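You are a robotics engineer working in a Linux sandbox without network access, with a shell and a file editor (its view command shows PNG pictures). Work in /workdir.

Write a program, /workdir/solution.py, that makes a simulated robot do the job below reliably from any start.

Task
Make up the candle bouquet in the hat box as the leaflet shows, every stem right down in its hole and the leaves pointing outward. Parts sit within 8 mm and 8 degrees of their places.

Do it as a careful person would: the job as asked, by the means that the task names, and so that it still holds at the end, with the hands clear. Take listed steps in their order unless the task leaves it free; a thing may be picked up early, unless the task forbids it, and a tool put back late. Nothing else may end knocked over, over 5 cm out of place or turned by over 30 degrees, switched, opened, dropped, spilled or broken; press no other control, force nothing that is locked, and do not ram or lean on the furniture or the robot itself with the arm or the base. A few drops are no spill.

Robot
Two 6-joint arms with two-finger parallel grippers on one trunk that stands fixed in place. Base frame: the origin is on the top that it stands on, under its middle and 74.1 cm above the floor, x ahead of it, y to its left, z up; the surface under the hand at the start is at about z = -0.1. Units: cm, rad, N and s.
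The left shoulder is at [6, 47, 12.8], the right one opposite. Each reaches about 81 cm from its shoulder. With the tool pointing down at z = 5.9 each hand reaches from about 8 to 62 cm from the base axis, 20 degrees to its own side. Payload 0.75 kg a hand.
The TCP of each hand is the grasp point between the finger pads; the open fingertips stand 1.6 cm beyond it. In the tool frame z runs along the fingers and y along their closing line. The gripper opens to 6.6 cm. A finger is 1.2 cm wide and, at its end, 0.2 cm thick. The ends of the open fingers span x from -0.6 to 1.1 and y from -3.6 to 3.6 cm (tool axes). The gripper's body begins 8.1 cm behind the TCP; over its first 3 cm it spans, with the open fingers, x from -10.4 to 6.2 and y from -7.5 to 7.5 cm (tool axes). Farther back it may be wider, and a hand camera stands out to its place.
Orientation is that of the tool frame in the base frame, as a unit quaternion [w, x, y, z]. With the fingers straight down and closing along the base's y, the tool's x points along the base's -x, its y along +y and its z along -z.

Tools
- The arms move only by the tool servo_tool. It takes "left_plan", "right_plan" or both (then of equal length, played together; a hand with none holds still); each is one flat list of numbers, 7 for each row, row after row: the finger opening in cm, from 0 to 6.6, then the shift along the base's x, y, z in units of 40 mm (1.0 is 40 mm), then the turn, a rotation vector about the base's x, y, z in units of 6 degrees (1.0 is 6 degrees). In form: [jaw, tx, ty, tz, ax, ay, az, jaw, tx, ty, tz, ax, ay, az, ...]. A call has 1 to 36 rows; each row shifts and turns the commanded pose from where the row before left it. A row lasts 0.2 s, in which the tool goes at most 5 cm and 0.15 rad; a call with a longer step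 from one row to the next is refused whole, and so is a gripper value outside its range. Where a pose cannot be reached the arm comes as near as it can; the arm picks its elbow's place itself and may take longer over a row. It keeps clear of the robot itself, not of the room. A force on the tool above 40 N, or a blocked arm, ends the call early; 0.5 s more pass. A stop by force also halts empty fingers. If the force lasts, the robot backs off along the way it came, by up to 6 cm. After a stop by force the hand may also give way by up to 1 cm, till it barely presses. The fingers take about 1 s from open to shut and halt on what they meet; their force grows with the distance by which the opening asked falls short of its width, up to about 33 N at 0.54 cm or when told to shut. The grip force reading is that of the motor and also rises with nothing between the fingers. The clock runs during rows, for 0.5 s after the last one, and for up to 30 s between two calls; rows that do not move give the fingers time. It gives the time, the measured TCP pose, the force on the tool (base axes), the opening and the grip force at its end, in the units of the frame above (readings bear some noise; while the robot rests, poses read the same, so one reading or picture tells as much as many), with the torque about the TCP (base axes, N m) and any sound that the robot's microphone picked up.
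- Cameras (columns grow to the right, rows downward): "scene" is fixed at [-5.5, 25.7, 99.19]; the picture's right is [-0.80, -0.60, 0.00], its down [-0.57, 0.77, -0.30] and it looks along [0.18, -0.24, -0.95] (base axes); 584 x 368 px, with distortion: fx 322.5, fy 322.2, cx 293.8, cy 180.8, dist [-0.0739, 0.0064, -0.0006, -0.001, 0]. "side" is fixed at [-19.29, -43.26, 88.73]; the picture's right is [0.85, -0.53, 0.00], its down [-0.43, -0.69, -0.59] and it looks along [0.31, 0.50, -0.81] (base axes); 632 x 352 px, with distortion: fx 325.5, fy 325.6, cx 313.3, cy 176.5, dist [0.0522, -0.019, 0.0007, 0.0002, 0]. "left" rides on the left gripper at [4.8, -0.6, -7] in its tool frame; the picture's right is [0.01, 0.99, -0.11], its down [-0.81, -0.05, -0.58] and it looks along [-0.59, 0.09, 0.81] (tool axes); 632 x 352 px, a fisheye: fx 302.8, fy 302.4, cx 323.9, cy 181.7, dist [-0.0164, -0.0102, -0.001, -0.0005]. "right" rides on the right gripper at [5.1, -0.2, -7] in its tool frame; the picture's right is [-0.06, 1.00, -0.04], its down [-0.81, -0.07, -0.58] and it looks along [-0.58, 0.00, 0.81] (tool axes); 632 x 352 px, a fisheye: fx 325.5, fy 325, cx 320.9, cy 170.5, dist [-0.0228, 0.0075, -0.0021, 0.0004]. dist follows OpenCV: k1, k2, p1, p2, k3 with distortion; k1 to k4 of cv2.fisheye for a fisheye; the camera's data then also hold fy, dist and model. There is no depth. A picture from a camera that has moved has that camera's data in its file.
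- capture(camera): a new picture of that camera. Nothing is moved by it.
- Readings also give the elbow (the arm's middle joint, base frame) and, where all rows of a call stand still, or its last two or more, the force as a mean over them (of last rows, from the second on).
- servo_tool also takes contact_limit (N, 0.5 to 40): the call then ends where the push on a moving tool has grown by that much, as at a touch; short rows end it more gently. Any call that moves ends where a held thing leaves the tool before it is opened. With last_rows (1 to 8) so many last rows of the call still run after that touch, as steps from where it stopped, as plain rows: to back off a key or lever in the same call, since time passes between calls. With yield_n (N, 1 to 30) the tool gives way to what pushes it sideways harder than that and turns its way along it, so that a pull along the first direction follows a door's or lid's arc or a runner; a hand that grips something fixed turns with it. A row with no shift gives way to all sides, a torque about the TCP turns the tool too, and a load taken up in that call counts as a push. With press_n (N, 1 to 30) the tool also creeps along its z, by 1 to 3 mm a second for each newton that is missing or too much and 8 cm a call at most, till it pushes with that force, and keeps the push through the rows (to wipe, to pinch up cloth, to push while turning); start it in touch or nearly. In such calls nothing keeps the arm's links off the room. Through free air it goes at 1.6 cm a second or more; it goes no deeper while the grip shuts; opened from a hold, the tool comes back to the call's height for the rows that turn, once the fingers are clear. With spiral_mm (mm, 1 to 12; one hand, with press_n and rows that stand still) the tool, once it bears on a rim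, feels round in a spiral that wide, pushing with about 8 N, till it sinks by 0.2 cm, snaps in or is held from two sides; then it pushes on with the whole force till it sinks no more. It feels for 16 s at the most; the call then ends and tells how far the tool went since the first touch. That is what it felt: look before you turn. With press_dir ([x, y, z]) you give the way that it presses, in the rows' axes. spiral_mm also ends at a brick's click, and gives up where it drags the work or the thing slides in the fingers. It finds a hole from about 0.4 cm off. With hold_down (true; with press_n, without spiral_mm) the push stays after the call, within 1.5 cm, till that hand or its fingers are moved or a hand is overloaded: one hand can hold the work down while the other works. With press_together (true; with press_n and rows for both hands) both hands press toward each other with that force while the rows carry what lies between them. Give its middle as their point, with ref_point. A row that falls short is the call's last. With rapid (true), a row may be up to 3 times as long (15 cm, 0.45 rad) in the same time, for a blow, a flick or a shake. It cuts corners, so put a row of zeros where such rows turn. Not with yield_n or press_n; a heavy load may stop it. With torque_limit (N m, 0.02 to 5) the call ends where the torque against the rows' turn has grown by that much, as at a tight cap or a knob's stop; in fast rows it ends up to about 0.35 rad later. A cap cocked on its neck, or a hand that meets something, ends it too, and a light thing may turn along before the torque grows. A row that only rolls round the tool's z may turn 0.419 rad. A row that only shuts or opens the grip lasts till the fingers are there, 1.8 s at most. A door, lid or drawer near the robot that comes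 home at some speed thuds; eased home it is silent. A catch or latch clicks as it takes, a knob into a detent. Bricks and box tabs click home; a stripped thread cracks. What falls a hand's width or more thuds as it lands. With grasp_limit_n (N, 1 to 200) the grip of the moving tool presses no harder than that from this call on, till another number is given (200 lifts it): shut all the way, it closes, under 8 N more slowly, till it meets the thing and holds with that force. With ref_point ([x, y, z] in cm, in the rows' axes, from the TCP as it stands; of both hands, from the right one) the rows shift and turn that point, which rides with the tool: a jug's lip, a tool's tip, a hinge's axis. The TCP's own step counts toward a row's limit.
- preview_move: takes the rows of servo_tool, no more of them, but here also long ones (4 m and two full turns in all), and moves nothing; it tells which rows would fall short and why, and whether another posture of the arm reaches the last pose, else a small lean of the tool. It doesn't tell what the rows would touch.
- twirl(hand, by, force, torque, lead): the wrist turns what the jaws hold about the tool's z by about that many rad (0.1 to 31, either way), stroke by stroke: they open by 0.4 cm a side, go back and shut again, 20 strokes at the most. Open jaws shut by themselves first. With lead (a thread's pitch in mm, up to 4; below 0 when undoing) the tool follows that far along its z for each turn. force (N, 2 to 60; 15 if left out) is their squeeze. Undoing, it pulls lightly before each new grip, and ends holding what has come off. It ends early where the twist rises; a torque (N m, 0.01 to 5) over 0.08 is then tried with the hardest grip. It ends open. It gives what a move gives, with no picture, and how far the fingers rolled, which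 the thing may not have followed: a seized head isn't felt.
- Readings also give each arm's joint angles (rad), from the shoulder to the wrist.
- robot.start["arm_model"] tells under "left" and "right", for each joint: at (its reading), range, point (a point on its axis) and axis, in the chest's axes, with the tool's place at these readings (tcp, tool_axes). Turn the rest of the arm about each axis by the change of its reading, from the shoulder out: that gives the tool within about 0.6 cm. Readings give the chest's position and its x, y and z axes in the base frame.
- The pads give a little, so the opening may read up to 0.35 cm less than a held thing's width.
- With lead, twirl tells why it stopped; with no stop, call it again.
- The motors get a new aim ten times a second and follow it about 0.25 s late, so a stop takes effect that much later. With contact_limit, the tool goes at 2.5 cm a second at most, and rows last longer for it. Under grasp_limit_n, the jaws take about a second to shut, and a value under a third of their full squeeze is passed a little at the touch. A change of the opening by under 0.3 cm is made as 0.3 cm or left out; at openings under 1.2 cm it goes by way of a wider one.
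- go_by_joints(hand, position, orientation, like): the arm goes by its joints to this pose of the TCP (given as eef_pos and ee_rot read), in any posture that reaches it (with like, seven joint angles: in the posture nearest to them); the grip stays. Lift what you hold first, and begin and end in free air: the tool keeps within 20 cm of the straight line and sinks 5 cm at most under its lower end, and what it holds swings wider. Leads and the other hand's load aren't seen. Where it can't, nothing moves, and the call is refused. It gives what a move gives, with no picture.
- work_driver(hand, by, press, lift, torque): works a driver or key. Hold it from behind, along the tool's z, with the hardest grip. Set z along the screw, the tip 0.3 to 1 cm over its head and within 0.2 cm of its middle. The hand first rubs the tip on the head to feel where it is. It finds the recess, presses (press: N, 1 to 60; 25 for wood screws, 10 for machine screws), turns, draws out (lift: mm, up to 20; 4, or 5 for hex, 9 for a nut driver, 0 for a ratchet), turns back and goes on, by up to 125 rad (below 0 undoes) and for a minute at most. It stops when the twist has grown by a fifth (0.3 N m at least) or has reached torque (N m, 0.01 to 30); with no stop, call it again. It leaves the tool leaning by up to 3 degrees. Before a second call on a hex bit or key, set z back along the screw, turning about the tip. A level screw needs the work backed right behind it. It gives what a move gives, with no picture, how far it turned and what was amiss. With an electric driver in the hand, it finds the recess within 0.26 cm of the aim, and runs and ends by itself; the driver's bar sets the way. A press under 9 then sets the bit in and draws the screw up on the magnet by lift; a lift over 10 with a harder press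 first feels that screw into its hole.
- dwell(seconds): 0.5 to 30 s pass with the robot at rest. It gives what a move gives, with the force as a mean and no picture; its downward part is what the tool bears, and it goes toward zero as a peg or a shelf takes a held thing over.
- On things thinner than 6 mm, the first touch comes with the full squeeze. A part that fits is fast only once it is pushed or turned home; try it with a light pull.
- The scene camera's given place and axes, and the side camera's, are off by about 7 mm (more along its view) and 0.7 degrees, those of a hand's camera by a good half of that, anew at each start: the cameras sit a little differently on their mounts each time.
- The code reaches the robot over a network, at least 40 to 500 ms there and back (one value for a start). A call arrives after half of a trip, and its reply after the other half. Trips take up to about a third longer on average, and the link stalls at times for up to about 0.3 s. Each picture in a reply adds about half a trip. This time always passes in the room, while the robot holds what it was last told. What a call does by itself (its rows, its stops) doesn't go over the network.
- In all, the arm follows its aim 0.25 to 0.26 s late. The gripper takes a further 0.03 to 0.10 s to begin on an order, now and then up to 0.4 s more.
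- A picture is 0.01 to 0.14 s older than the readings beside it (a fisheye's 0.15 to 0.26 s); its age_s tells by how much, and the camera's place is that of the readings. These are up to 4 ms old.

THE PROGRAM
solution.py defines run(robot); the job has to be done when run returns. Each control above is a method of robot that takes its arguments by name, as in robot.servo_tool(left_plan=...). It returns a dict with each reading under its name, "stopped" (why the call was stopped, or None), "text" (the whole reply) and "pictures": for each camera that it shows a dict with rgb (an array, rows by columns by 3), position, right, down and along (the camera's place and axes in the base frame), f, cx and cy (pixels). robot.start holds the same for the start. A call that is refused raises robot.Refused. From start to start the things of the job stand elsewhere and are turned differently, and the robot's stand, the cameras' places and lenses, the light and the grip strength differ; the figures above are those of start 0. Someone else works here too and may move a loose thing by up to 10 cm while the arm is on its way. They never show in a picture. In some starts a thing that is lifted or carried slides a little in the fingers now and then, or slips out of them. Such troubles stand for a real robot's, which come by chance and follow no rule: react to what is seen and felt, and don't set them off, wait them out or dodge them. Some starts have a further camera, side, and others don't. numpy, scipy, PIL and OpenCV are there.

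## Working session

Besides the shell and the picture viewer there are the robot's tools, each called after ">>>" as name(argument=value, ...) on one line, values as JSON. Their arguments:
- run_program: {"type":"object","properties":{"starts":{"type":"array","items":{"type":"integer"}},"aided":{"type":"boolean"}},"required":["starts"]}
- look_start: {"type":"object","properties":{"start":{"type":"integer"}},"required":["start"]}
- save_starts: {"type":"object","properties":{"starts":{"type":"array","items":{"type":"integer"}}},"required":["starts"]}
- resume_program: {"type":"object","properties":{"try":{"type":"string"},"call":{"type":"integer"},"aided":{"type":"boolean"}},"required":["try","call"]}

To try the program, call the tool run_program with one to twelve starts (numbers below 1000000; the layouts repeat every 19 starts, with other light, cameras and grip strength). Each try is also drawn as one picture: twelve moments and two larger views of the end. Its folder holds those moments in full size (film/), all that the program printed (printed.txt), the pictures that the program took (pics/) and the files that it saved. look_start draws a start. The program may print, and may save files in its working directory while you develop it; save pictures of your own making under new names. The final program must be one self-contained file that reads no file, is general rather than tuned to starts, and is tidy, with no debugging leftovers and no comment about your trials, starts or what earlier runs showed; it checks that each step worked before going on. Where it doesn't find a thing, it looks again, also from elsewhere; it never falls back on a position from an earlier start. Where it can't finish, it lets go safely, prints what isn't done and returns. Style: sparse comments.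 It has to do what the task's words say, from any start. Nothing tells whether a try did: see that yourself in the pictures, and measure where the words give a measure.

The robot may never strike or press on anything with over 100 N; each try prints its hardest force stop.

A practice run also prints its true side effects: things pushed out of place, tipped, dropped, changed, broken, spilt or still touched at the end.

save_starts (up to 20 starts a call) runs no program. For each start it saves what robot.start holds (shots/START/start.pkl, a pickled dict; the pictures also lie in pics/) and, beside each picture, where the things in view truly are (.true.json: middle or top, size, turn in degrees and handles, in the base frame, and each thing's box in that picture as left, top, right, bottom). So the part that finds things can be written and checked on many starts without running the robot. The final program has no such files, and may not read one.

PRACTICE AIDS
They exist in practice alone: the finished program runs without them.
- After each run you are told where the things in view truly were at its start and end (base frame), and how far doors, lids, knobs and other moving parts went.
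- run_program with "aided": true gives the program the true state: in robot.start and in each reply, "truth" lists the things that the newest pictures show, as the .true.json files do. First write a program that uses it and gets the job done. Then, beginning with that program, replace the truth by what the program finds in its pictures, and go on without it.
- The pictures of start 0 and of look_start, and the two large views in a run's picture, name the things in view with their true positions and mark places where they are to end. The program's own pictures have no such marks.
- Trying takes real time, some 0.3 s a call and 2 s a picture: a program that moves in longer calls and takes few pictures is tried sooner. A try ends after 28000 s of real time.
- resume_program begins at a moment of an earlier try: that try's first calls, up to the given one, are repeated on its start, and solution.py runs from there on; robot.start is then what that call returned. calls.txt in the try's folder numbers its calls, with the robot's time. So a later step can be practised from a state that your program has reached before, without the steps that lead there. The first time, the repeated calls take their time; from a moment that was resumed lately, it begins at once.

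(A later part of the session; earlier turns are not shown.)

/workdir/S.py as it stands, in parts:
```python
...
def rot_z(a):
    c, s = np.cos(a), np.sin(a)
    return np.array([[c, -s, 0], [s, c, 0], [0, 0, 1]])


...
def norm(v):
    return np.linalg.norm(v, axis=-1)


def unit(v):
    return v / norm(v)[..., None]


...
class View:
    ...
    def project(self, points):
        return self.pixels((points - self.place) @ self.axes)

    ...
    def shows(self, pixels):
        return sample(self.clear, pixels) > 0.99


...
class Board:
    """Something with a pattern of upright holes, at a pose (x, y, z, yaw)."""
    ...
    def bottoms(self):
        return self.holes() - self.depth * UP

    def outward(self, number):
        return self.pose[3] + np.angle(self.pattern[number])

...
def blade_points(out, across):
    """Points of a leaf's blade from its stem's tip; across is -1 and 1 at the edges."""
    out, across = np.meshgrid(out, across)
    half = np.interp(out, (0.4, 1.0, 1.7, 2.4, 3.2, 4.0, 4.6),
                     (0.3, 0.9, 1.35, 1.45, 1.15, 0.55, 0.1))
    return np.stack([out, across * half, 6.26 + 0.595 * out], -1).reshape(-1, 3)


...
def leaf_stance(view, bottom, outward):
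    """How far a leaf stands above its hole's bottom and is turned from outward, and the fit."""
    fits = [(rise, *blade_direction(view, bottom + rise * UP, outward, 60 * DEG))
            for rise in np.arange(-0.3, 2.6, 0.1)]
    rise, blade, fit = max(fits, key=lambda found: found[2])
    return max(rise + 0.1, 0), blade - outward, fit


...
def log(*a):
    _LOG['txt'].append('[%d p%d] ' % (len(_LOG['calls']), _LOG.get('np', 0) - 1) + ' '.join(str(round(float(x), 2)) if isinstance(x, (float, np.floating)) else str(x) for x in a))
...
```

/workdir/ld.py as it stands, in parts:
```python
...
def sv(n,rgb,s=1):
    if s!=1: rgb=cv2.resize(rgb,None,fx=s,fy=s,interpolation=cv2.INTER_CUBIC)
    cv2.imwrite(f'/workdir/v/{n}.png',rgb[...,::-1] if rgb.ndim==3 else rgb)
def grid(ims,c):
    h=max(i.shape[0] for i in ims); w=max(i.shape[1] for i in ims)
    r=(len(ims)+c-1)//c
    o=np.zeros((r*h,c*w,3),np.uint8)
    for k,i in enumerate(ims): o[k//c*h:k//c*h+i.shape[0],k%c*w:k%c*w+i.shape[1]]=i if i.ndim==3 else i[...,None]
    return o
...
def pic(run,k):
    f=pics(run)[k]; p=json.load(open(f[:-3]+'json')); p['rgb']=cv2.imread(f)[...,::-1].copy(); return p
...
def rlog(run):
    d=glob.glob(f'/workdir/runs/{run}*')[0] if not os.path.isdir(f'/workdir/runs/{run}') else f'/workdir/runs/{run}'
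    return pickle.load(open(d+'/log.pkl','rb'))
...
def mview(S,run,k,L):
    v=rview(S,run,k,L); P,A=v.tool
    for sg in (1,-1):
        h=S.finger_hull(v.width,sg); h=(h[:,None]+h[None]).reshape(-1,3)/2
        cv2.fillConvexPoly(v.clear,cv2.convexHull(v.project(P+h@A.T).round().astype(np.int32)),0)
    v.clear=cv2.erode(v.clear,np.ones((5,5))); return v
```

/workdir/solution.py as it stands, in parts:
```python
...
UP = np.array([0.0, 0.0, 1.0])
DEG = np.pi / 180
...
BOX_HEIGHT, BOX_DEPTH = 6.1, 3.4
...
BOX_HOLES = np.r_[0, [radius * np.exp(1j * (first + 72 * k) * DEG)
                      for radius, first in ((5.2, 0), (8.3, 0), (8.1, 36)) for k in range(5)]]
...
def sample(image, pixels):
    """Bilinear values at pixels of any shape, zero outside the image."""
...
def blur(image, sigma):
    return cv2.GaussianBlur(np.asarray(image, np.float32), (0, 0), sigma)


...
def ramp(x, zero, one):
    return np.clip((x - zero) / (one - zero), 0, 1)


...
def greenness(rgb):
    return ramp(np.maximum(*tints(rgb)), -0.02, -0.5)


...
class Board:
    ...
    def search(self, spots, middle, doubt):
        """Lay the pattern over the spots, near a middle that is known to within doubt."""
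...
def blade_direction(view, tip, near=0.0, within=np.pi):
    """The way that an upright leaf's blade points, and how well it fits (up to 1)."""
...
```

```bash
cd /workdir && cat > tj.py <<'E'
import sys,re
from ld import *
np.set_printoptions(suppress=True, precision=1, linewidth=220)
for pre in sys.argv[1:]:
  for d in sorted(glob.glob(f'runs/{pre}_*')):
    try: L=pickle.load(open(d+'/log.pkl','rb'))
    except Exception: continue
    C=L['calls']; out=[]; kind=None
    for t in L['txt']:
        m=re.match(r'\[(\d+) p(-?\d+)\]\s+(\w+) (.*)',t)
        if not m: continue
        if m[3]=='MOVE': kind=m[4][0]; side='left' if ' left' in m[4] else 'right'
        if m[3]=='width':
            i=int(m[1])
            nxt=[c for c in C[i:i+5] if c[0]=='servo_tool']
            if len(nxt)<2: continue
            f0=C[i-1][2][side+'_contact_force'][2]
            f1=nxt[0][2][side+'_contact_force'][2]; f2=nxt[1][2][side+'_contact_force'][2]
            dz=nxt[0][2][side+'_eef_pos'][2]-C[i-1][2][side+'_eef_pos'][2]
            out.append('%s%s%.0f/%.0f/%.0f'%(kind,side[0].upper(),-f1,-f2,10*(dz-4)))
    print(d[5:8],d[14:],' '.join(out))
E
python tj.py 024 025
```

```text
024 1009 lR3/3/-0 lR4/2/-1 lL4/3/-1 lL4/2/-1 lL4/3/0 wR4/4/0 rR4/3/0 rR4/4/0 rL4/5/-1 rL3/4/-1 rL4/4/0 bL4/4/-1 bL3/3/-1 bR3/4/-2 bR2/3/1 bR4/4/1
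024 1997 lR3/3/-0 lR4/2/-0 lL4/2/-2 lL3/3/-1 lL3/2/-0 wR3/5/2 rR2/4/1 rR4/4/1 rL4/3/1 rL4/4/-3 rL3/5/-1 bL4/3/0 bL3/4/-0 bR3/3/2 bR3/3/0 bR3/3/1
024 1998 lR4/3/-2 lR4/3/-0 lL3/3/0 lL4/4/0 lL3/3/-1 wR3/5/-1 rR5/5/-2 rR4/4/-1 rL3/5/-1 rL4/4/-0 rL3/3/-1
024 1999 lR4/3/-1 lR4/4/-0 lL3/2/-1 lL4/3/-1 lL3/3/-2 wR5/5/-2 rR4/5/-1 rR4/4/-1 rL4/4/-1 rL4/5/-4 rL3/4/-1 bL3/3/-1 bL4/3/-1 bR4/3/-1 bR5/3/-1 bR4/4/-1
024 2003 lR3/3/0 lR3/3/0 lL3/4/-0 lL4/3/-1 lL4/4/-2 wR3/5/0 rR3/4/0 rR4/3/-2 rL5/4/-3 rL3/4/-1 rL4/5/-3 bL4/3/-2 bL4/4/-2 bR4/4/-0 bR4/4/2 bR4/3/1
024 2005 lR4/4/-2 lR4/3/-0 lL4/3/-2 lL4/2/-0 lL3/3/-5 wR4/5/-1 rR5/4/-2 rR4/4/-0 rL4/5/-2 rL5/4/-2 rL4/4/-0 bL3/4/-1 bL4/3/-1 bR4/3/-0 bR4/3/-3 bR3/2/-1
024 2006 lR4/3/-1 lR4/3/-1 lL4/2/-0 lL3/3/-0 lL3/3/0 wR4/5/-4 rR4/4/-1 rR4/5/-2 rL4/4/-2 rL4/4/-0 rL3/3/-2 bL4/2/0 bL4/3/-0 bR4/4/-1 bR4/4/-2 bR5/5/-2
024 2007 lR4/3/1 lR3/3/0 lL3/3/-0 lL3/2/1 lL4/3/0 wR4/4/1 rR4/4/0 rR4/4/-0 rL3/4/1 rL4/4/-0 rL3/4/-2 bL3/4/-1 bL4/3/0 bR4/4/1 bR4/4/1 bR4/3/-1
024 2008 lR4/3/-4 lR3/4/-0 lL3/3/-3 lL4/4/-1 lL4/3/-1 wR4/6/-3 rR4/4/-2 rR4/5/-1 rL4/5/0 rL4/5/-1 rL4/4/-0 bL4/4/0 bL4/5/-1 bR4/4/-3 bR3/4/-2 bR4/4/-2
024 2009 lR4/3/-0 lR3/3/-2 lL3/4/-1 lL3/2/-1 lL4/4/-1 wR3/4/-1 rR4/4/-0 rR4/3/-2 rL5/5/-3 rL4/4/-3 rL4/5/-2 bL3/4/-2 bL5/3/-2 bR3/4/-1 bR3/3/0 bR4/2/-1
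024 2011 lR5/4/-4 lR4/4/-3 lL4/4/-1 lL4/3/-1 lL4/4/-1 wR4/6/-2 rR4/4/-2 rR5/5/-3 rL3/4/0 rL3/4/-2 rL4/4/-1 bL3/4/-2 bL4/4/-0 bR4/5/-2 bR3/4/-4 bR4/4/-1
024 2013 lR4/3/-1 lR3/3/1 lL4/3/-2 lL4/4/-0 lL4/4/-1 wL4/5/-2 rL4/4/-1 rL3/5/-1 rR4/4/-1 rR4/5/-2 rR4/5/-1 bR3/4/0 bR3/3/-0 bR4/3/-1 bL4/3/-1 bL4/3/-2
025 1998 lR10/11/-5 lR4/4/-0 lL3/3/-3 lL3/3/0 lL3/3/0 wR3/4/-2 rR4/4/-3 rR4/5/-1 rL4/5/-0 rL4/4/-1 rL4/4/-1 bL3/4/-2 bL3/2/-0 bR3/4/0 bR4/4/-2 bR4/4/-0
025 2008 lR4/4/-1 lR5/4/-1 lL4/3/-2 lL3/4/-1 lL3/4/0 wR5/5/-2 rR5/6/-3 rR5/5/-3 rL4/4/-3 rL4/4/-1 rL4/5/-1 bL4/5/-2 bL4/3/-1 bR4/4/-3 bR4/4/-2 bR4/3/-1
025 3004 lR2/2/0 lR2/2/0 lL4/2/1 lL3/2/-1 lL4/3/-5 wR3/4/2 rR3/4/0 rR4/3/1 rL4/5/-2 rL4/4/-2 rL4/4/-3 bL3/3/-2 bL4/3/-2 bR4/4/1 bR3/3/-1 bR4/4/1
025 3005 lR4/3/-1 lR4/4/-0 lL4/4/-0 lL4/3/-2 lL4/3/0 wR4/5/-4 rR4/5/-3 rR3/5/-1 rL3/5/1 rL5/4/0 rL4/5/0 bL4/4/-0 bL3/3/-1 bR4/4/-0 bR3/4/-2 bR4/3/-2
025 3006 lR3/3/-0 lR4/3/1 lL5/2/-3 lL4/3/-1 lL3/3/-1 wR5/6/-3 rR4/5/-1 rR4/5/-1 rL4/4/-1 rL4/5/-5 rL4/4/-2 bL4/4/-1 bL3/3/-1 bR4/4/-1 bR4/5/-3 bR4/4/-2
025 3010 lR4/3/1 lR4/2/2 lL4/4/-1 lL4/2/-2 lL4/4/0 wR4/4/0 rR4/3/1 rR2/4/-0 rL4/4/-2 rL4/6/-2 rL3/4/0 bL4/4/-2 bL4/4/-2 bR3/2/1 bR3/2/1 bR3/3/-1
025 3011 lR4/3/-1 lR4/2/1 lL2/4/-1 lL4/4/-3 lL5/3/-3 wR4/4/-1 rR3/4/-2 rR4/4/-2 rL4/4/-2 rL4/5/-3 rL3/5/-2 bL4/5/-2 bL4/4/-2 bR4/4/-1 bR3/3/-0 bR3/3/-2
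025 3014 lR4/2/-1 lR5/3/-0 lL3/3/-1 lL4/2/-0 lL3/2/0 wR4/5/1 rR4/4/-1 rR3/4/-1 rL3/4/-1 rL3/4/-1 rL4/4/-1 bL3/3/1 bL3/3/-0 bR4/3/1 bR4/4/0 bR4/3/1
025 3015 lR4/4/-1 lR4/4/-2 lL4/4/0 lL4/3/-2 lL4/3/3 wR4/6/-1 rR4/5/-3 rR4/6/-2 rL4/4/-1 rL4/4/0 rL4/5/-0 bL4/4/-1 bL3/3/-1 bR5/4/-1 bR4/5/-3 bR5/4/-1
025 3017 lR5/3/-2 lR4/3/-2 lL4/3/-0 lL3/3/-2 lL4/3/0 wR4/5/-0 rR3/4/-1 rR4/4/-1 rL3/4/-1 rL3/4/-0 rL4/4/1 bL3/2/-1 bL4/4/1 bR3/3/-2 bR4/4/-1 bR3/4/-1
025 3019 lR4/4/-3 lR4/3/-0 lL3/3/0 lL4/2/-3 lL3/3/0 wR4/5/-1 rR4/5/-2 rR5/5/-1 rL3/4/-1 rL3/4/-2 rL5/4/-1 bL5/3/2 bL4/3/-0 bR4/5/-1 bR3/3/-1 bR5/4/-1
025 3024 lR3/4/-1 lR3/4/-0 lL4/3/-1 lL4/2/0 lL5/3/0 wR4/4/-0 rR4/4/-1 rR4/5/-2 rL4/4/-1 rL4/5/1 rL4/4/0 bL4/4/0 bL3/3/1 bR3/3/-1 bR3/4/-2 bR4/4/0
```

```bash
cd /workdir && cat > tj2.py <<'E'
import sys,re
from ld import *
np.set_printoptions(suppress=True, precision=2, linewidth=220)
R=[]
for d in sorted(glob.glob(f'runs/0*')):
    if int(d[5:8])<12: continue
    try: L=pickle.load(open(d+'/log.pkl','rb'))
    except Exception: continue
    C=L['calls']; kind=None
    for t in L['txt']:
        m=re.match(r'\[(\d+) p(-?\d+)\]\s+(\w+) (.*)',t)
        if not m: continue
        if m[3]=='MOVE': kind=m[4][0]; side='left' if ' left' in m[4] else 'right'
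        if m[3]=='width' and kind:
            i=int(m[1])
            nxt=[c for c in C[i:i+5] if c[0]=='servo_tool']
            if len(nxt)<2: continue
            pre=[c for c in C[i-5:i-1] if c[0]=='servo_tool'][-1][2]
            g=C[i-1][2]
            R.append((d[5:8]+'_'+d[14:],kind,side,i,np.array(g[side+'_contact_force']),np.array(nxt[0][2][side+'_contact_force']),np.array(nxt[1][2][side+'_contact_force']),np.array(g[side+'_eef_pos'])-pre[side+'_eef_pos'],np.array(nxt[0][2][side+'_eef_pos'])-g[side+'_eef_pos']))
f=np.array([r[5][2] for r in R]); print(len(f),np.percentile(f,[0,0.2,1,5,50,95,100]))
f2=np.array([r[6][2] for r in R]); print(np.percentile(f2,[0,0.2,1,5,50,95,100]))
for r in sorted(R,key=lambda r:r[5][2])[:12]: print(*r)
for k in 'lwrb':
    a=np.array([np.linalg.norm(r[7][:2]) for r in R if r[1]==k]); b=np.array([np.linalg.norm(r[8][:2]) for r in R if r[1]==k]); print(k,len(a),np.percentile(a,[50,90,99,100]),np.percentile(b,[50,90,99,100]))
E
python tj2.py; grep -n "blade" runs/025_start3017/log.txt;  grep -n "SURVEY\|FINAL" runs/025_start3017/log.txt runs/025_start1998/log.txt | cut -c1-200; grep -n "CAL\|MOVE leaf" runs/025_start3017/log.txt | cut -c1-200
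```

```text
1084 [-9.9  -5.37 -5.1  -4.7  -3.8  -2.8  -1.9 ]
[-10.7   -6.07  -5.8   -5.1   -3.7   -2.4   -0.7 ]
025_1998 l right 66 [0.2 1.2 1.1] [ 0.9  1.  -9.9] [  0.1  -3.4 -10.7] [-0.09 -0.01 -0.03] [ 0.11 -0.06  3.54]
019_32 r right 389 [1.7 2.7 3.4] [ 1.5  1.  -5.5] [-2.  -3.3 -4.9] [0.   0.   0.01] [ 0.03 -0.04  3.7 ]
025_3015 b right 577 [ 0.3  0.5 10.2] [ 0.1 -0.3 -5.4] [-1.4 -1.  -3.9] [ 0.03 -0.01 -0.08] [ 0.08 -0.12  3.87]
012_13 l right 92 [1.1 1.5 1.3] [-0.2  0.5 -5.2] [ 0.  -0.3 -3.6] [-0.03 -0.07 -0.19] [ 0.05 -0.13  3.86]
015_9 l left 131 [ 2.  -3.9  3.7] [ 0.  -0.1 -5.2] [-0.2 -0.5 -4.1] [0.03 0.05 0.  ] [0.12 0.   3.77]
017_23 l right 94 [0.2 2.2 0.2] [ 0.2  0.3 -5.2] [ 0.8  0.7 -3.1] [ 0.   -0.02 -0.01] [0.04 0.01 3.91]
025_3019 b right 532 [1.6 4.3 1.5] [ 0.4 -0.2 -5.2] [-0.9 -1.6 -3.9] [-0.07 -0.04 -0.06] [-0.02 -0.1   3.9 ]
016_14 r left 411 [ 2.  -1.4  3.4] [ 0.8 -0.6 -5.1] [-3.3  2.5 -5. ] [-0.03  0.03 -0.03] [-0.08 -0.03  3.91]
016_16 l right 102 [-0.1 -0.2  2.9] [ 0.8  0.8 -5.1] [-0.1 -1.1 -3.8] [ 0.01  0.05 -0.12] [ 0.04 -0.08  3.83]
017_18 l left 152 [0.7 0.1 2.9] [ 1.  -0.8 -5.1] [ 0.5  1.3 -3.4] [ 0.04  0.03 -0.09] [0.1  0.08 3.77]
018_23 r right 370 [ 0.2 -0.6  9.4] [ 0.5  0.4 -5.1] [ 1.8  0.1 -3.9] [ 0.03 -0.04 -0.09] [ 0.02 -0.13  3.89]
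020_1016 r left 354 [-0.8 -0.3  9. ] [-0.4 -0.2 -5.1] [-2.6  5.4 -5. ] [-0.05 -0.07 -0.12] [ 0.02 -0.04  3.72]
l 349 [0.04 0.11 0.16 0.18] [0.1  0.19 0.25 0.29]
w 68 [0.04 0.11 0.16 0.17] [0.1  0.17 0.23 0.24]
r 338 [0.05 0.12 0.16 0.25] [0.1  0.19 0.26 0.29]
b 329 [0.04 0.11 0.16 0.19] [0.1  0.19 0.28 0.36]
50:[86 p36]    blade 1.5 0.48 0.0
73:[116 p44]    blade 6.5 0.75 0.0
75:[120 p45]    blade 1.5 0.69 0.1
98:[150 p53]    blade -12.0 0.64 0
102:[156 p54]    blade 7.0 0.64 0
106:[162 p55]    blade 0.5 0.67 0
129:[192 p63]    blade -0.5 0.75 0.1
150:[221 p71]    blade -14.5 0.8 0.0
154:[227 p72]    blade 4.0 0.75 0.0
158:[233 p73]    blade 3.5 0.76 0.0
162:[239 p74]    blade 0.5 0.76 0.0
runs/025_start3017/log.txt:422:[594 p163]    FINAL [0.6  0.98 0.99 0.96 1.   0.99 0.62 0.71 0.71 0.7  0.65 1.   1.   1.   1.   1.  ]
runs/025_start3017/log.txt:423:[594 p163]    SURVEY 6 0 -3.0 0.63
runs/025_start3017/log.txt:424:[594 p163]    SURVEY 7 0 -1.0 0.57
runs/025_start3017/log.txt:425:[594 p163]    SURVEY 8 0 -0.5 0.65
runs/025_start3017/log.txt:426:[594 p163]    SURVEY 9 0 -4.0 0.7
runs/025_start3017/log.txt:427:[594 p163]    SURVEY 10 0 4.0 0.63
runs/025_start1998/log.txt:410:[592 p172]    FINAL [0.6  1.   1.   1.   1.   1.   0.74 0.71 0.73 0.29 0.75 1.   1.   1.   1.   1.  ]
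runs/025_start1998/log.txt:411:[592 p172]    SURVEY 6 0.2 -0.0 0.71
runs/025_start1998/log.txt:412:[592 p172]    SURVEY 7 0 5.5 0.61
runs/025_start1998/log.txt:413:[592 p172]    SURVEY 8 0 6.0 0.71
runs/025_start1998/log.txt:414:[592 p172]    SURVEY 9 2.2 59.5 0.12
runs/025_start1998/log.txt:415:[592 p172]    SURVEY 10 0 0.5 0.72
13:[30 p14] CAL left [21.1   3.83  5.5   0.19] [12.6  28.57  2.94  0.27] [-0.01 -0.37  0.39  2.4   1.72 -6.43] [0.35 0.27 0.16] [-0.37  0.2  -0.04]
26:[59 p29] CAL right [20.64  3.95  5.24  0.2 ] [ 16.26 -22.26   2.72   0.16] [ 0.01 -0.06  0.04  3.27 -0.63 -3.56] [ 0.16  0.29 -0.41] [-0.04 -0.02 -0.1 ]
28:[59 p29] MOVE leaf right slot 1 hole 9 cost 0.43 [  16.    -0.2 -180. ]
52:[88 p37] MOVE leaf right slot 0 hole 10 cost 0.49 [  16.    -0.2 -180. ]
77:[122 p46] MOVE leaf left slot 0 hole 8 cost 0.25 [  16.     -0.25 -180.  ]
108:[164 p56] MOVE leaf left slot 3 hole 6 cost 7.38 [ 26.   -15.25 165.  ]
131:[194 p64] MOVE leaf left slot 1 hole 7 cost 11.27 [ 28.   -19.75 160.  ]
```

```bash
cd /workdir && cat S.py | head -5; cat mk.sh; sed -n 52,77p runs/025_start3017/log.txt | cut -c1-150; cat > ty.py <<'E'
import sys,re
from ld import *
import solution as S
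np.set_printoptions(suppress=True, precision=2, linewidth=220)
run=sys.argv[1]; hole=int(sys.argv[2]); first=int(sys.argv[3])
L=rlog(run)
cal={o[2][0]:o[2][2] for o in L['obj'] if o[0]=='cal'}
poses=[(o[1],o[2][4]) for o in L['obj'] if o[0]=='tip']
out=[]
for r in L['views']:
    k=r[0]
    if k<first: continue
    v=mview(S,run,k,L)
    cand=[p for kk,p in poses if [x for x in L['views'] if x[0]==kk][0][1]==v.side and kk<=k+1]
    b=S.Board(S.BOX_HOLES,S.BOX_DEPTH,None,cand[-1] if cand else cal[v.side])
    pts=b.bottoms()[hole]+S.blade_points(np.linspace(1.2,4.4,5),(-1,0,1))@S.rot_z(b.outward(hole)).T
    if v.shows(v.project(pts)).mean()<0.9 or S.unit(pts[7]-v.place)[2]>-0.7: continue
    rise,a,fit=S.leaf_stance(v,b.bottoms()[hole],b.outward(hole))
    if fit>0.45: out.append('%d%s %.1f(%.2f,%.1f)'%(k,v.side[0],a/S.DEG,fit,rise))
print('  '.join(out))
E
python ty.py 025_start3017 10 44
```

```text
"""Make up the candle bouquet: leaves, white rose, red roses, then buds.

Each arm first calibrates itself and its camera on the holes of the hat box and of its rack.
Lengths are in cm and angles in rad.
"""
cd /workdir && cat src/a_core.py src/b_box.py src/c_arm.py src/d_plan.py src/e_job.py $1 src/dev.py > solution.py && cp solution.py S.py && python -c "import S"
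[88 p37] MOVE leaf right slot 0 hole 10 cost 0.49 [  16.    -0.2 -180. ]
[91 p38]    there 0.65
[91 p38]    track 4 [1 0 3 2] [ 0.03 -0.07] 0.13
[95 p39]    track 2 [1 0] [-0.05  0.03] 0.09
[95 p39]       settle [-0.17  0.17 -0.03] 0.46
[96 p39]       settle [-0.05  0.01  0.09] 0.49
[97 p39]    width 0.97
[103 p41]    track 4 [14  5 10 15] [0.11 0.01] 0.13
[103 p41]    rim 0.22 0.09
[106 p42]    head [0.12 0.   0.43] [ 0.11  0.01  0.44 -0.  ] 0.79 0.65 0
[106 p42]    track 3 [14 10 15] [-0.1  -0.02] 0.11
[106 p42]    tip 0.63 [ 0.26 -0.04 -0.08] [339.91  46.66]
[107 p42]       settle [ 0.12 -0.01  0.21] 0.27
[108 p42]       settle [ 0.04 -0.13 -0.22] 0.05
[109 p42]       settle [-0.03  0.    0.02] 0.22
[110 p42]    in 0.6 [-0.02 -0.03 -0.51] [2.1 3.7 2.4]
[111 p42]    in 1.2 [ 0.04  0.08 -0.94] [0.6 1.2 1.7]
[112 p42]    in 2.0 [ 0.04 -0.02 -2.13] [0.5 2.2 2.6]
[113 p42]    in 3.4 [ 0.08 -0.01 -3.43] [ 1.6  3.6 11.7]
[114 p43]    head [-0.01 -0.   -0.02] [-0.    0.01 -0.02 -0.01] 0.99 0.98 1
[114 p43]    depth 3.41 False
[116 p44]    blade 6.5 0.75 0.0
[116 p44]       settle [-0.   -0.01  0.18] 0.0
[120 p45]    blade 1.5 0.69 0.1
[122 p46]    stands 0.8
[122 p46] MOVE leaf left slot 0 hole 8 cost 0.25 [  16.     -0.25 -180.  ]
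60l 6.0(0.67,0.0)  79r 6.5(0.51,0.1)  90r 7.5(0.76,0.0)  94r 8.5(0.58,0.0)  108l 5.0(0.54,0.0)  109l 7.5(0.61,0.1)  111l 6.0(0.56,0.0)  136r 7.0(0.49,0.0)  137r 3.0(0.70,0.3)  139r 3.0(0.71,0.3)  150r 6.5(0.58,0.0)  151r 6.0(0.64,0.0)  153r 6.5(0.67,0.0)  159r 3.0(0.69,0.3)  160r 6.0(0.64,0.1)  161r 7.0(0.64,0.0)
```

```bash
cd /workdir && nproc && cat > ty2.py <<'E'
import sys,re
from ld import *
import solution as S
from multiprocessing import Pool
np.set_printoptions(suppress=True, precision=2, linewidth=220)
cv2.setNumThreads(1)
def one(d):
    run=d[5:]
    L=rlog(run); res=[]
    side={r[0]:r[1] for r in L['views']}
    cal={o[2][0]:o[2][2] for o in L['obj'] if o[0]=='cal'}
    poses=[(o[1],o[2][4]) for o in L['obj'] if o[0]=='tip' and o[2][4][2]>4.3]
    def meas(k,hole,strict=True):
        v=mview(S,run,k,L)
        cand=[p for kk,p in poses if side[kk]==v.side and kk<=k+1]
        b=S.Board(S.BOX_HOLES,S.BOX_DEPTH,None,cand[-1] if cand else cal[v.side])
        pts=b.bottoms()[hole]+S.blade_points(np.linspace(1.2,4.4,5),(-1,0,1))@S.rot_z(b.outward(hole)).T
        if strict and (v.shows(v.project(pts)).mean()<0.9 or S.unit(pts[7]-v.place)[2]>-0.7): return
        a,fit=S.blade_direction(v,b.bottoms()[hole]-0.1*S.UP,b.outward(hole),30*S.DEG)
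        if fit>0.5 or not strict: return (a-b.outward(hole))/S.DEG
    kind=None
    for t in L['txt']:
        m=re.match(r'\[(\d+) p(-?\d+)\]\s+(\w+) (.*)',t)
        if not m: continue
        if m[3]=='MOVE': kind=m[4][0]; hole=int(re.search(r'hole (\d+)',t)[1]); seq=[]
        if m[3]=='blade': seq.append(float(m[4].split()[0]))
        if m[3]=='stands' and kind=='l':
            k=int(m[2])
            later=[x for x in (meas(kk,hole) for kk in side if kk>k) if x is not None]
            if len(later)>3: res.append((run,hole,seq,meas(k,hole,False),np.median(later),np.median(later[:4]),np.median(later[-4:]),len(later)))
    return res
if __name__=='__main__':
    ds=[d for p in sys.argv[1:] for d in sorted(glob.glob(f'runs/{p}_*'))]
    R=sum(Pool(os.cpu_count()).map(one,ds),[])
    a=np.array([(r[2][-1],r[3],r[4]) for r in R])
    print(len(a),'later',np.percentile(abs(a[:,2]),[50,90,99,100]),'last-later',np.percentile(abs(a[:,0]-a[:,2]),[50,90,99,100]),'stands-later',np.percentile(abs(a[:,1]-a[:,2]),[50,90,99,100]))
    for r in R:
        if abs(r[4])>3.6 or abs(r[2][-1]-r[4])>2.6 or abs(r[3]-r[4])>2.6: print(r[0],r[1],r[2],np.array(r[3:]))
E
time python ty2.py 020 024 025
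```

```text
2
175 later [1.5 3.5 5.  7. ] last-later [1.   2.65 4.95 5.5 ] stands-later [1.   2.5  4.82 6.5 ]
020_start1008 9 [-12.0, 11.5, 2.0] [ 2.5   5.    4.    5.25 15.  ]
020_start1009 8 [11.5, -10.5, -1.0] [ 0. -4. -3. -4. 10.]
020_start1011 8 [-2.5] [-3.    0.    0.    1.25 18.  ]
020_start1015 6 [3.0, 1.5] [ 1.    4.    3.75  2.25 15.  ]
020_start1015 9 [-1.5] [-1.    1.5   2.25  0.5  15.  ]
020_start1016 10 [0.5] [ 0.   -2.5  -1.5  -2.75 14.  ]
020_start1022 9 [-5.5, -1.5] [-1.5  -5.   -2.   -4.75 18.  ]
020_start1022 8 [-12.5, 5.0, 3.5, -0.5] [-0.5  -5.   -5.5  -3.75 18.  ]
020_start1024 7 [6.0, -1.0] [-0.5  -3.25 -4.   -5.5  16.  ]
024_start1009 10 [1.5] [ 1.5  -1.25 -0.5  -2.25 16.  ]
024_start2003 8 [-1.0] [-1.    2.    0.25  5.5  19.  ]
024_start2003 6 [7.0, -3.0, -1.5] [-1.5   2.    1.25  3.75 13.  ]
024_start2003 10 [-0.5] [-0.5   3.5   3.    4.75 13.  ]
024_start2006 8 [-6.0, -3.0, 3.5, 1.0] [ 0.5  5.   5.   5.5 17. ]
024_start2006 7 [8.0, -2.0] [-2.    2.75  1.5   3.   12.  ]
024_start2006 9 [-3.5, -1.0] [-2.    1.    0.75  1.5  15.  ]
024_start2008 7 [-2.5] [-2.5  -3.75 -3.75 -4.25 10.  ]
024_start2008 10 [1.5] [ 1.5   3.75  1.5   4.5  12.  ]
024_start2009 7 [-0.5] [ 0.   2.5  2.   2.5 12. ]
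024_start2009 10 [-6.5, -5.5, 5.5, 2.5] [ 2.    4.    3.75  3.75 19.  ]
024_start2011 10 [1.0] [ 1.5   4.    4.25  4.5  17.  ]
025_start2008 9 [4.5, -3.5, -4.5, 3.0] [ 3.    4.    3.75  6.   12.  ]
025_start3005 9 [0.5] [ 1.   -2.   -1.75 -2.   13.  ]
025_start3010 10 [-6.5, 1.0] [ 0.   -1.75 -1.5  -4.   16.  ]
025_start3011 6 [-11.0, 14.5, 1.0] [ 2.   4.5  4.5  4.  11. ]
025_start3017 9 [1.5] [ 2.5  -4.   -2.25 -4.   17.  ]
025_start3017 10 [6.5, 1.5] [ 2.    7.    7.25  6.25 15.  ]
real	1m59.948s
user	3m13.724s
sys	0m13.728s
```

```bash
cd /workdir && grep -h "TRUE wax leaf" runs/01[2-9]*/log.txt | wc -l; grep -h "TRUE wax leaf" runs/018*/log.txt | head -12 | cut -c1-150; python - <<'E'
from ld import *
o=[]
for run,k in (('025_start3017',36),('025_start3017',45),('025_start3017',46),('025_start3017',55),('025_start3017',63),('025_start3017',74)):
    o.append(pic(run,k)['rgb'][60:352,180:480].copy())
sv('a',grid(o,3),1.6)
E
```

```text
121
[98 p39]    TRUE wax leaf [-0.07  0.04] foot 2.6 tilt 2 yaw 1.0 box [17.9, -3.0, 3.0] -103.0
[158 p53]    TRUE wax leaf [ 0.08 -0.08] foot 2.6 tilt 2 yaw 1.0 box [17.8, -3.0, 3.0] -104.0
[187 p61]    TRUE wax leaf [0.02 0.02] foot 2.6 tilt 2 yaw -1.0 box [17.8, -3.0, 3.0] -104.0
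[247 p75]    TRUE wax leaf [ 0.05 -0.03] foot 2.6 tilt 2 yaw -1.0 box [17.7, -2.9, 3.0] -104.0
[297 p90]    TRUE wax leaf [0.06 0.  ] foot 2.6 tilt 2 yaw 0.0 box [17.7, -2.9, 3.0] -104.0
[121 p44]    TRUE wax leaf [-0.07  0.05] foot 2.6 tilt 2 yaw -1.0 box [19.5, -5.0, 2.7] -86.0
[174 p57]    TRUE wax leaf [-0.08 -0.1 ] foot 2.6 tilt 2 yaw -1.0 box [19.5, -5.0, 2.7] -86.0
[203 p65]    TRUE wax leaf [-0.    0.06] foot 2.6 tilt 2 yaw 0.0 box [19.4, -5.0, 2.7] -86.0
[243 p74]    TRUE wax leaf [-0.12 -0.18] foot 2.6 tilt 2 yaw 4.0 box [19.4, -4.9, 2.7] -86.0
[282 p83]    TRUE wax leaf [-0.02  0.08] foot 2.6 tilt 2 yaw 2.0 box [19.4, -4.9, 2.7] -86.0
[119 p43]    TRUE wax leaf [-0.05 -0.01] foot 2.7 tilt 2 yaw -1.0 box [17.1, 4.5, 2.6] -82.0
[177 p57]    TRUE wax leaf [0.05 0.06] foot 2.7 tilt 2 yaw 0.0 box [17.1, 4.5, 2.6] -82.0
```

View /workdir/v/a.png

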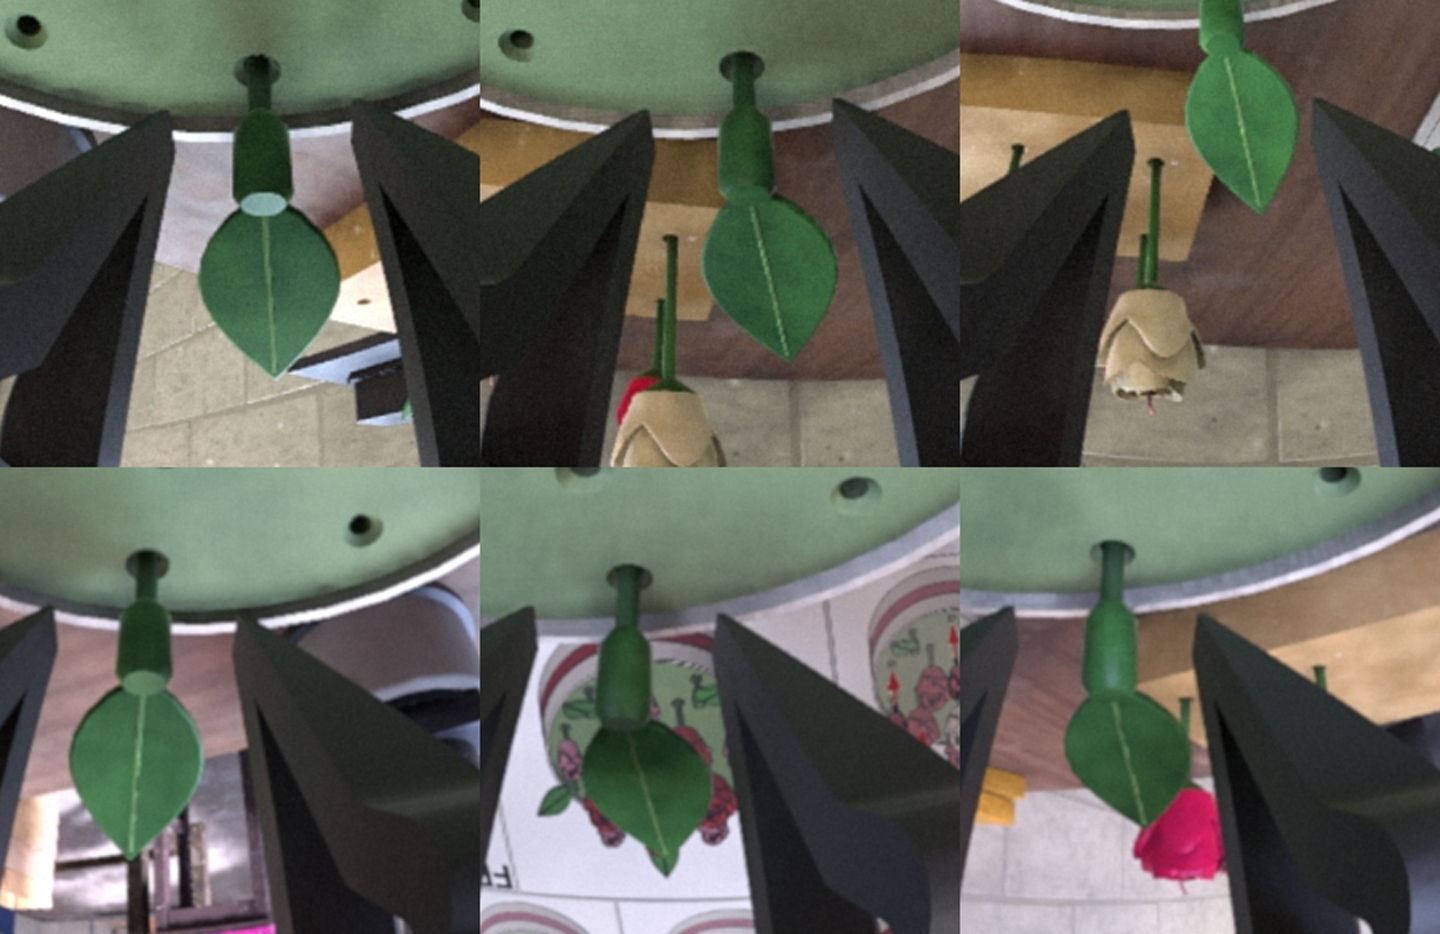

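```bash
cd /workdir && cat > ty3.py <<'E'
import sys,re
from ld import *
import solution as S
from solution import *
np.set_printoptions(suppress=True, precision=2, linewidth=220)
def data():
    res=[]
    for d in sorted(glob.glob('runs/01[2-9]_*')):
        run=d[5:]
        try: L=rlog(run)
        except Exception: continue
        poses=[(o[1],o[2][4]) for o in L['obj'] if o[0]=='tip' and len(o[2])>4]
        kind=None;k=None
        for t in L['txt']:
            m=re.match(r'\[(\d+) p(-?\d+)\]\s+(\w+) (.*)',t)
            if not m: continue
            if m[3]=='MOVE': kind=m[4][0]; hole=int(re.search(r'hole (\d+)',t)[1]); k=None
            if m[3]=='blade': k=int(m[2])
            if m[3]=='TRUE' and kind=='l' and k and 'wax leaf' in t and poses:
                y=float(re.search(r'yaw (\S+)',t)[1])
                p=[p for kk,p in poses if kk<=k][-1]
                res.append((run,k,mview(S,run,k,L),S.Board(BOX_HOLES,BOX_DEPTH,None,p),hole,y))
    return res
def midrib(view, tip, near, wo=0.0):
    light = np.log(view.rgb[..., :2].sum(2) + 20)
    ridge = ramp(blur(light, 0.9) - blur(light, 2.5), 0, 0.06)
    out = np.linspace(1.1, 4.0, 40)
    rib = blade_points(out, (0,))
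    best=[]
    green = greenness(blur(view.rgb, 0.8))
    inside, outside = blade_points(np.linspace(1.2, 4.4, 17),(-0.9, -0.7, 0.7, 0.9)), blade_points(np.linspace(1.2, 4.4, 17),(-1.3, -1.1, 1.1, 1.3))
    sh=np.arange(-0.4,0.41,0.02)[:,None,None]*np.array([0,1,0])
    for angle in near+np.arange(-12,12.1,0.5)*DEG:
        R=rot_z(angle).T
        s=sample(ridge,view.project(tip+(rib+sh)@R)).mean(1)
        if wo: s=(1-wo)*s+wo*(sample(green,view.project(tip+(inside+sh)@R)).mean(1)-sample(green,view.project(tip+(outside+sh)@R)).mean(1))
        best.append((s.max(),angle,sh[s.argmax(),0,1]))
    return max(best)
if __name__=='__main__':
    D=data(); print(len(D)); A=[]
    for run,k,v,b,hole,y in D:
        bot=b.bottoms()[hole]; o=b.outward(hole)
        rise,a,fit=leaf_stance(v,bot,o)
        r=[midrib(v,bot+(rise-0.1)*UP,o+a,w) for w in (0,0.5,1)]
        A.append((y,a/DEG,*[(x[1]-o)/DEG for x in r],r[0][0],r[0][2],fit))
    A=np.array(A)
    for j in range(1,5): e=A[:,j]-A[:,0]; print(j,e.mean(),e.std(),np.percentile(abs(e),[50,90,99,100]))
    print(np.percentile(A[:,5],[0,5,50,100]),np.percentile(A[:,6],[0,5,50,95,100]))
    for a,d in zip(A,D):
        if abs(a[2]-a[0])>2.4 or abs(a[1]-a[0])>3: print(d[0],d[1],a)
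E
time python ty3.py
```

```text
121
1 0.9669421487596551 12.56548722342039 [  0.5   2.    4.  138. ]
2 1.0123966942142006 12.570374263795348 [  0.5   1.    1.9 138.5]
3 0.9917355371894077 12.570459841400902 [  0.5   1.    1.9 138.5]
4 1.0537190082637877 12.729837672205864 [  0.5   1.5   3.8 140. ]
[0.44 0.97 1.   1.  ] [-0.26 -0.14  0.    0.14  0.4 ]
015_start10 72 [-4.   -0.   -3.   -3.   -3.    0.94  0.2   0.51]
015_start11 64 [ 4.    1.    4.5   4.5   4.5   0.99 -0.26  0.76]
018_start31 79 [-82.    56.    56.5   56.5   58.     0.44   0.4    0.08]
019_start32 70 [-2.    2.   -1.   -1.   -1.    0.99  0.22  0.83]
real	0m36.638s
user	0m31.028s
sys	0m5.497s
```

```bash
cd /workdir && cat > ty4.py <<'E'
from ty3 import *
from multiprocessing import Pool
cv2.setNumThreads(1)
def rib_direction(view, tip, near):
    light = np.log(view.rgb.sum(2) + 30)
    ridge = ramp(blur(light, 0.9) - blur(light, 2.5), 0, 0.1)
    angles = near + np.arange(-12, 12.1, 0.5) * DEG
    ribs = blade_points(np.linspace(1.1, 4.0, 40), 0) + np.linspace(-0.4, 0.4, 41)[:, None, None] * (0, 1, 0)
    score = [sample(ridge, view.project(tip + ribs @ rot_z(angle).T)).mean(1).max() for angle in angles]
    return angles[np.argmax(score)], max(score)
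def one(d):
    run=d[5:]; L=rlog(run); res=[]
    poses=[(o[1],o[2][4]) for o in L['obj'] if o[0]=='tip']
    for t in L['txt']:
        m=re.match(r'\[(\d+) p(-?\d+)\]\s+(\w+) (.*)',t)
        if not m: continue
        if m[3]=='MOVE': kind=m[4][0]; hole=int(re.search(r'hole (\d+)',t)[1]); seq=[]
        if m[3]=='blade':
            k=int(m[2]); v=mview(S,run,k,L); b=S.Board(BOX_HOLES,BOX_DEPTH,None,[p for kk,p in poses if kk<=k][-1])
            bot=b.bottoms()[hole]; o=b.outward(hole); a,fit,rise=map(float,m[4].split())
            r=rib_direction(v,bot+(rise-0.1)*UP,o+a*DEG); r2=midrib(v,bot+(rise-0.1)*UP,o+a*DEG,0.5)
            seq.append((k,a,(r[0]-o)/DEG,(r2[1]-o)/DEG,r[1]))
        if m[3]=='stands' and kind=='l': res.append((run,hole,np.array(seq)))
    return res
if __name__=='__main__':
    ds=[d for p in sys.argv[1:] for d in sorted(glob.glob(f'runs/{p}_*'))]
    R=sum(Pool(2).map(one,ds),[])
    A=np.vstack([r[2] for r in R]); print(len(R),len(A),np.percentile(abs(A[:,2]-A[:,3]),[50,90,99,100]),np.percentile(A[:,4],[0,0.5,5,50]))
    print(np.bincount([len(r[2]) for r in R]))
    for run,hole,s in R:
        if abs(s[-1,2])>3.2 or len(s)>3 or abs(s[:,2]-s[:,3]).max()>1.6: print(run,hole,s[:,1],s[:,2],s[-1,4].round(2))
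E
time python ty4.py 020 024 025
```

```text
multiprocessing.pool.RemoteTraceback: 
"""
Traceback (most recent call last):
  File "/workdir/ty4.py", line 19, in one
    k=int(m[2]); v=mview(S,run,k,L); b=S.Board(BOX_HOLES,BOX_DEPTH,None,[p for kk,p in poses if kk<=k][-1])
                                                                        ~~~~~~~~~~~~~~~~~~~~~~~~~~~~~~^^^^
IndexError: list index out of range
"""

The above exception was the direct cause of the following exception:

Traceback (most recent call last):
  File "/workdir/ty4.py", line 27, in <module>
    R=sum(Pool(2).map(one,ds),[])
          ~~~~~~~~~~~^^^^^^^^
IndexError: list index out of range

real	0m8.824s
user	0m14.990s
sys	0m1.070s
```

```bash
cd /workdir && sed -i "s/for d in sorted(glob.glob(f'runs\/{p}_\*'))\]/for d in sorted(glob.glob(f'runs\/{p}_*')) if '025_start1998' not in d]/" ty4.py && time python ty4.py 020 024 025
```

```text
175 281 [0.  0.5 1.  1. ] [0.63 0.71 0.8  0.96]
[  0 101  50  16   8]
020_start1011 10 [ 3.  -1.5] [-0.5 -4.5] 0.99
020_start1014 8 [ 4.  -7.  -3.5  1. ] [ 4.5 -7.5 -2.5  0.5] 0.97
020_start1016 6 [-19.    5.5  13.5  -1.5] [-18.5   4.5  15.    0. ] 0.93
020_start1022 8 [-12.5   5.    3.5  -0.5] [-13.5   4.5   1.5  -3.5] 0.96
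024_start2006 8 [-6.  -3.   3.5  1. ] [-4.5 -1.5  5.   3. ] 0.98
024_start2007 6 [21.   7.   3.5 -1.5] [22.   9.   3.5  1. ] 0.97
024_start2009 10 [-6.5 -5.5  5.5  2.5] [-6.  -5.   6.5  2.5] 1.0
024_start2009 6 [ 5. -0.] [8.  3.5] 0.96
025_start2008 9 [ 4.5 -3.5 -4.5  3. ] [ 3.  -3.5 -4.5  3. ] 0.79
025_start3011 7 [2.5] [4.] 0.99
025_start3011 9 [-2.] [-3.5] 0.9
025_start3015 6 [-8.   1.5] [-6.5  4. ] 0.96
025_start3017 10 [6.5 1.5] [6.5 5. ] 0.99
025_start3017 7 [-14.5   4.    3.5   0.5] [-11.5   5.5   3.5   1.5] 0.93
025_start3024 9 [2.5] [3.5] 0.91
real	0m8.892s
user	0m14.668s
sys	0m0.945s
```

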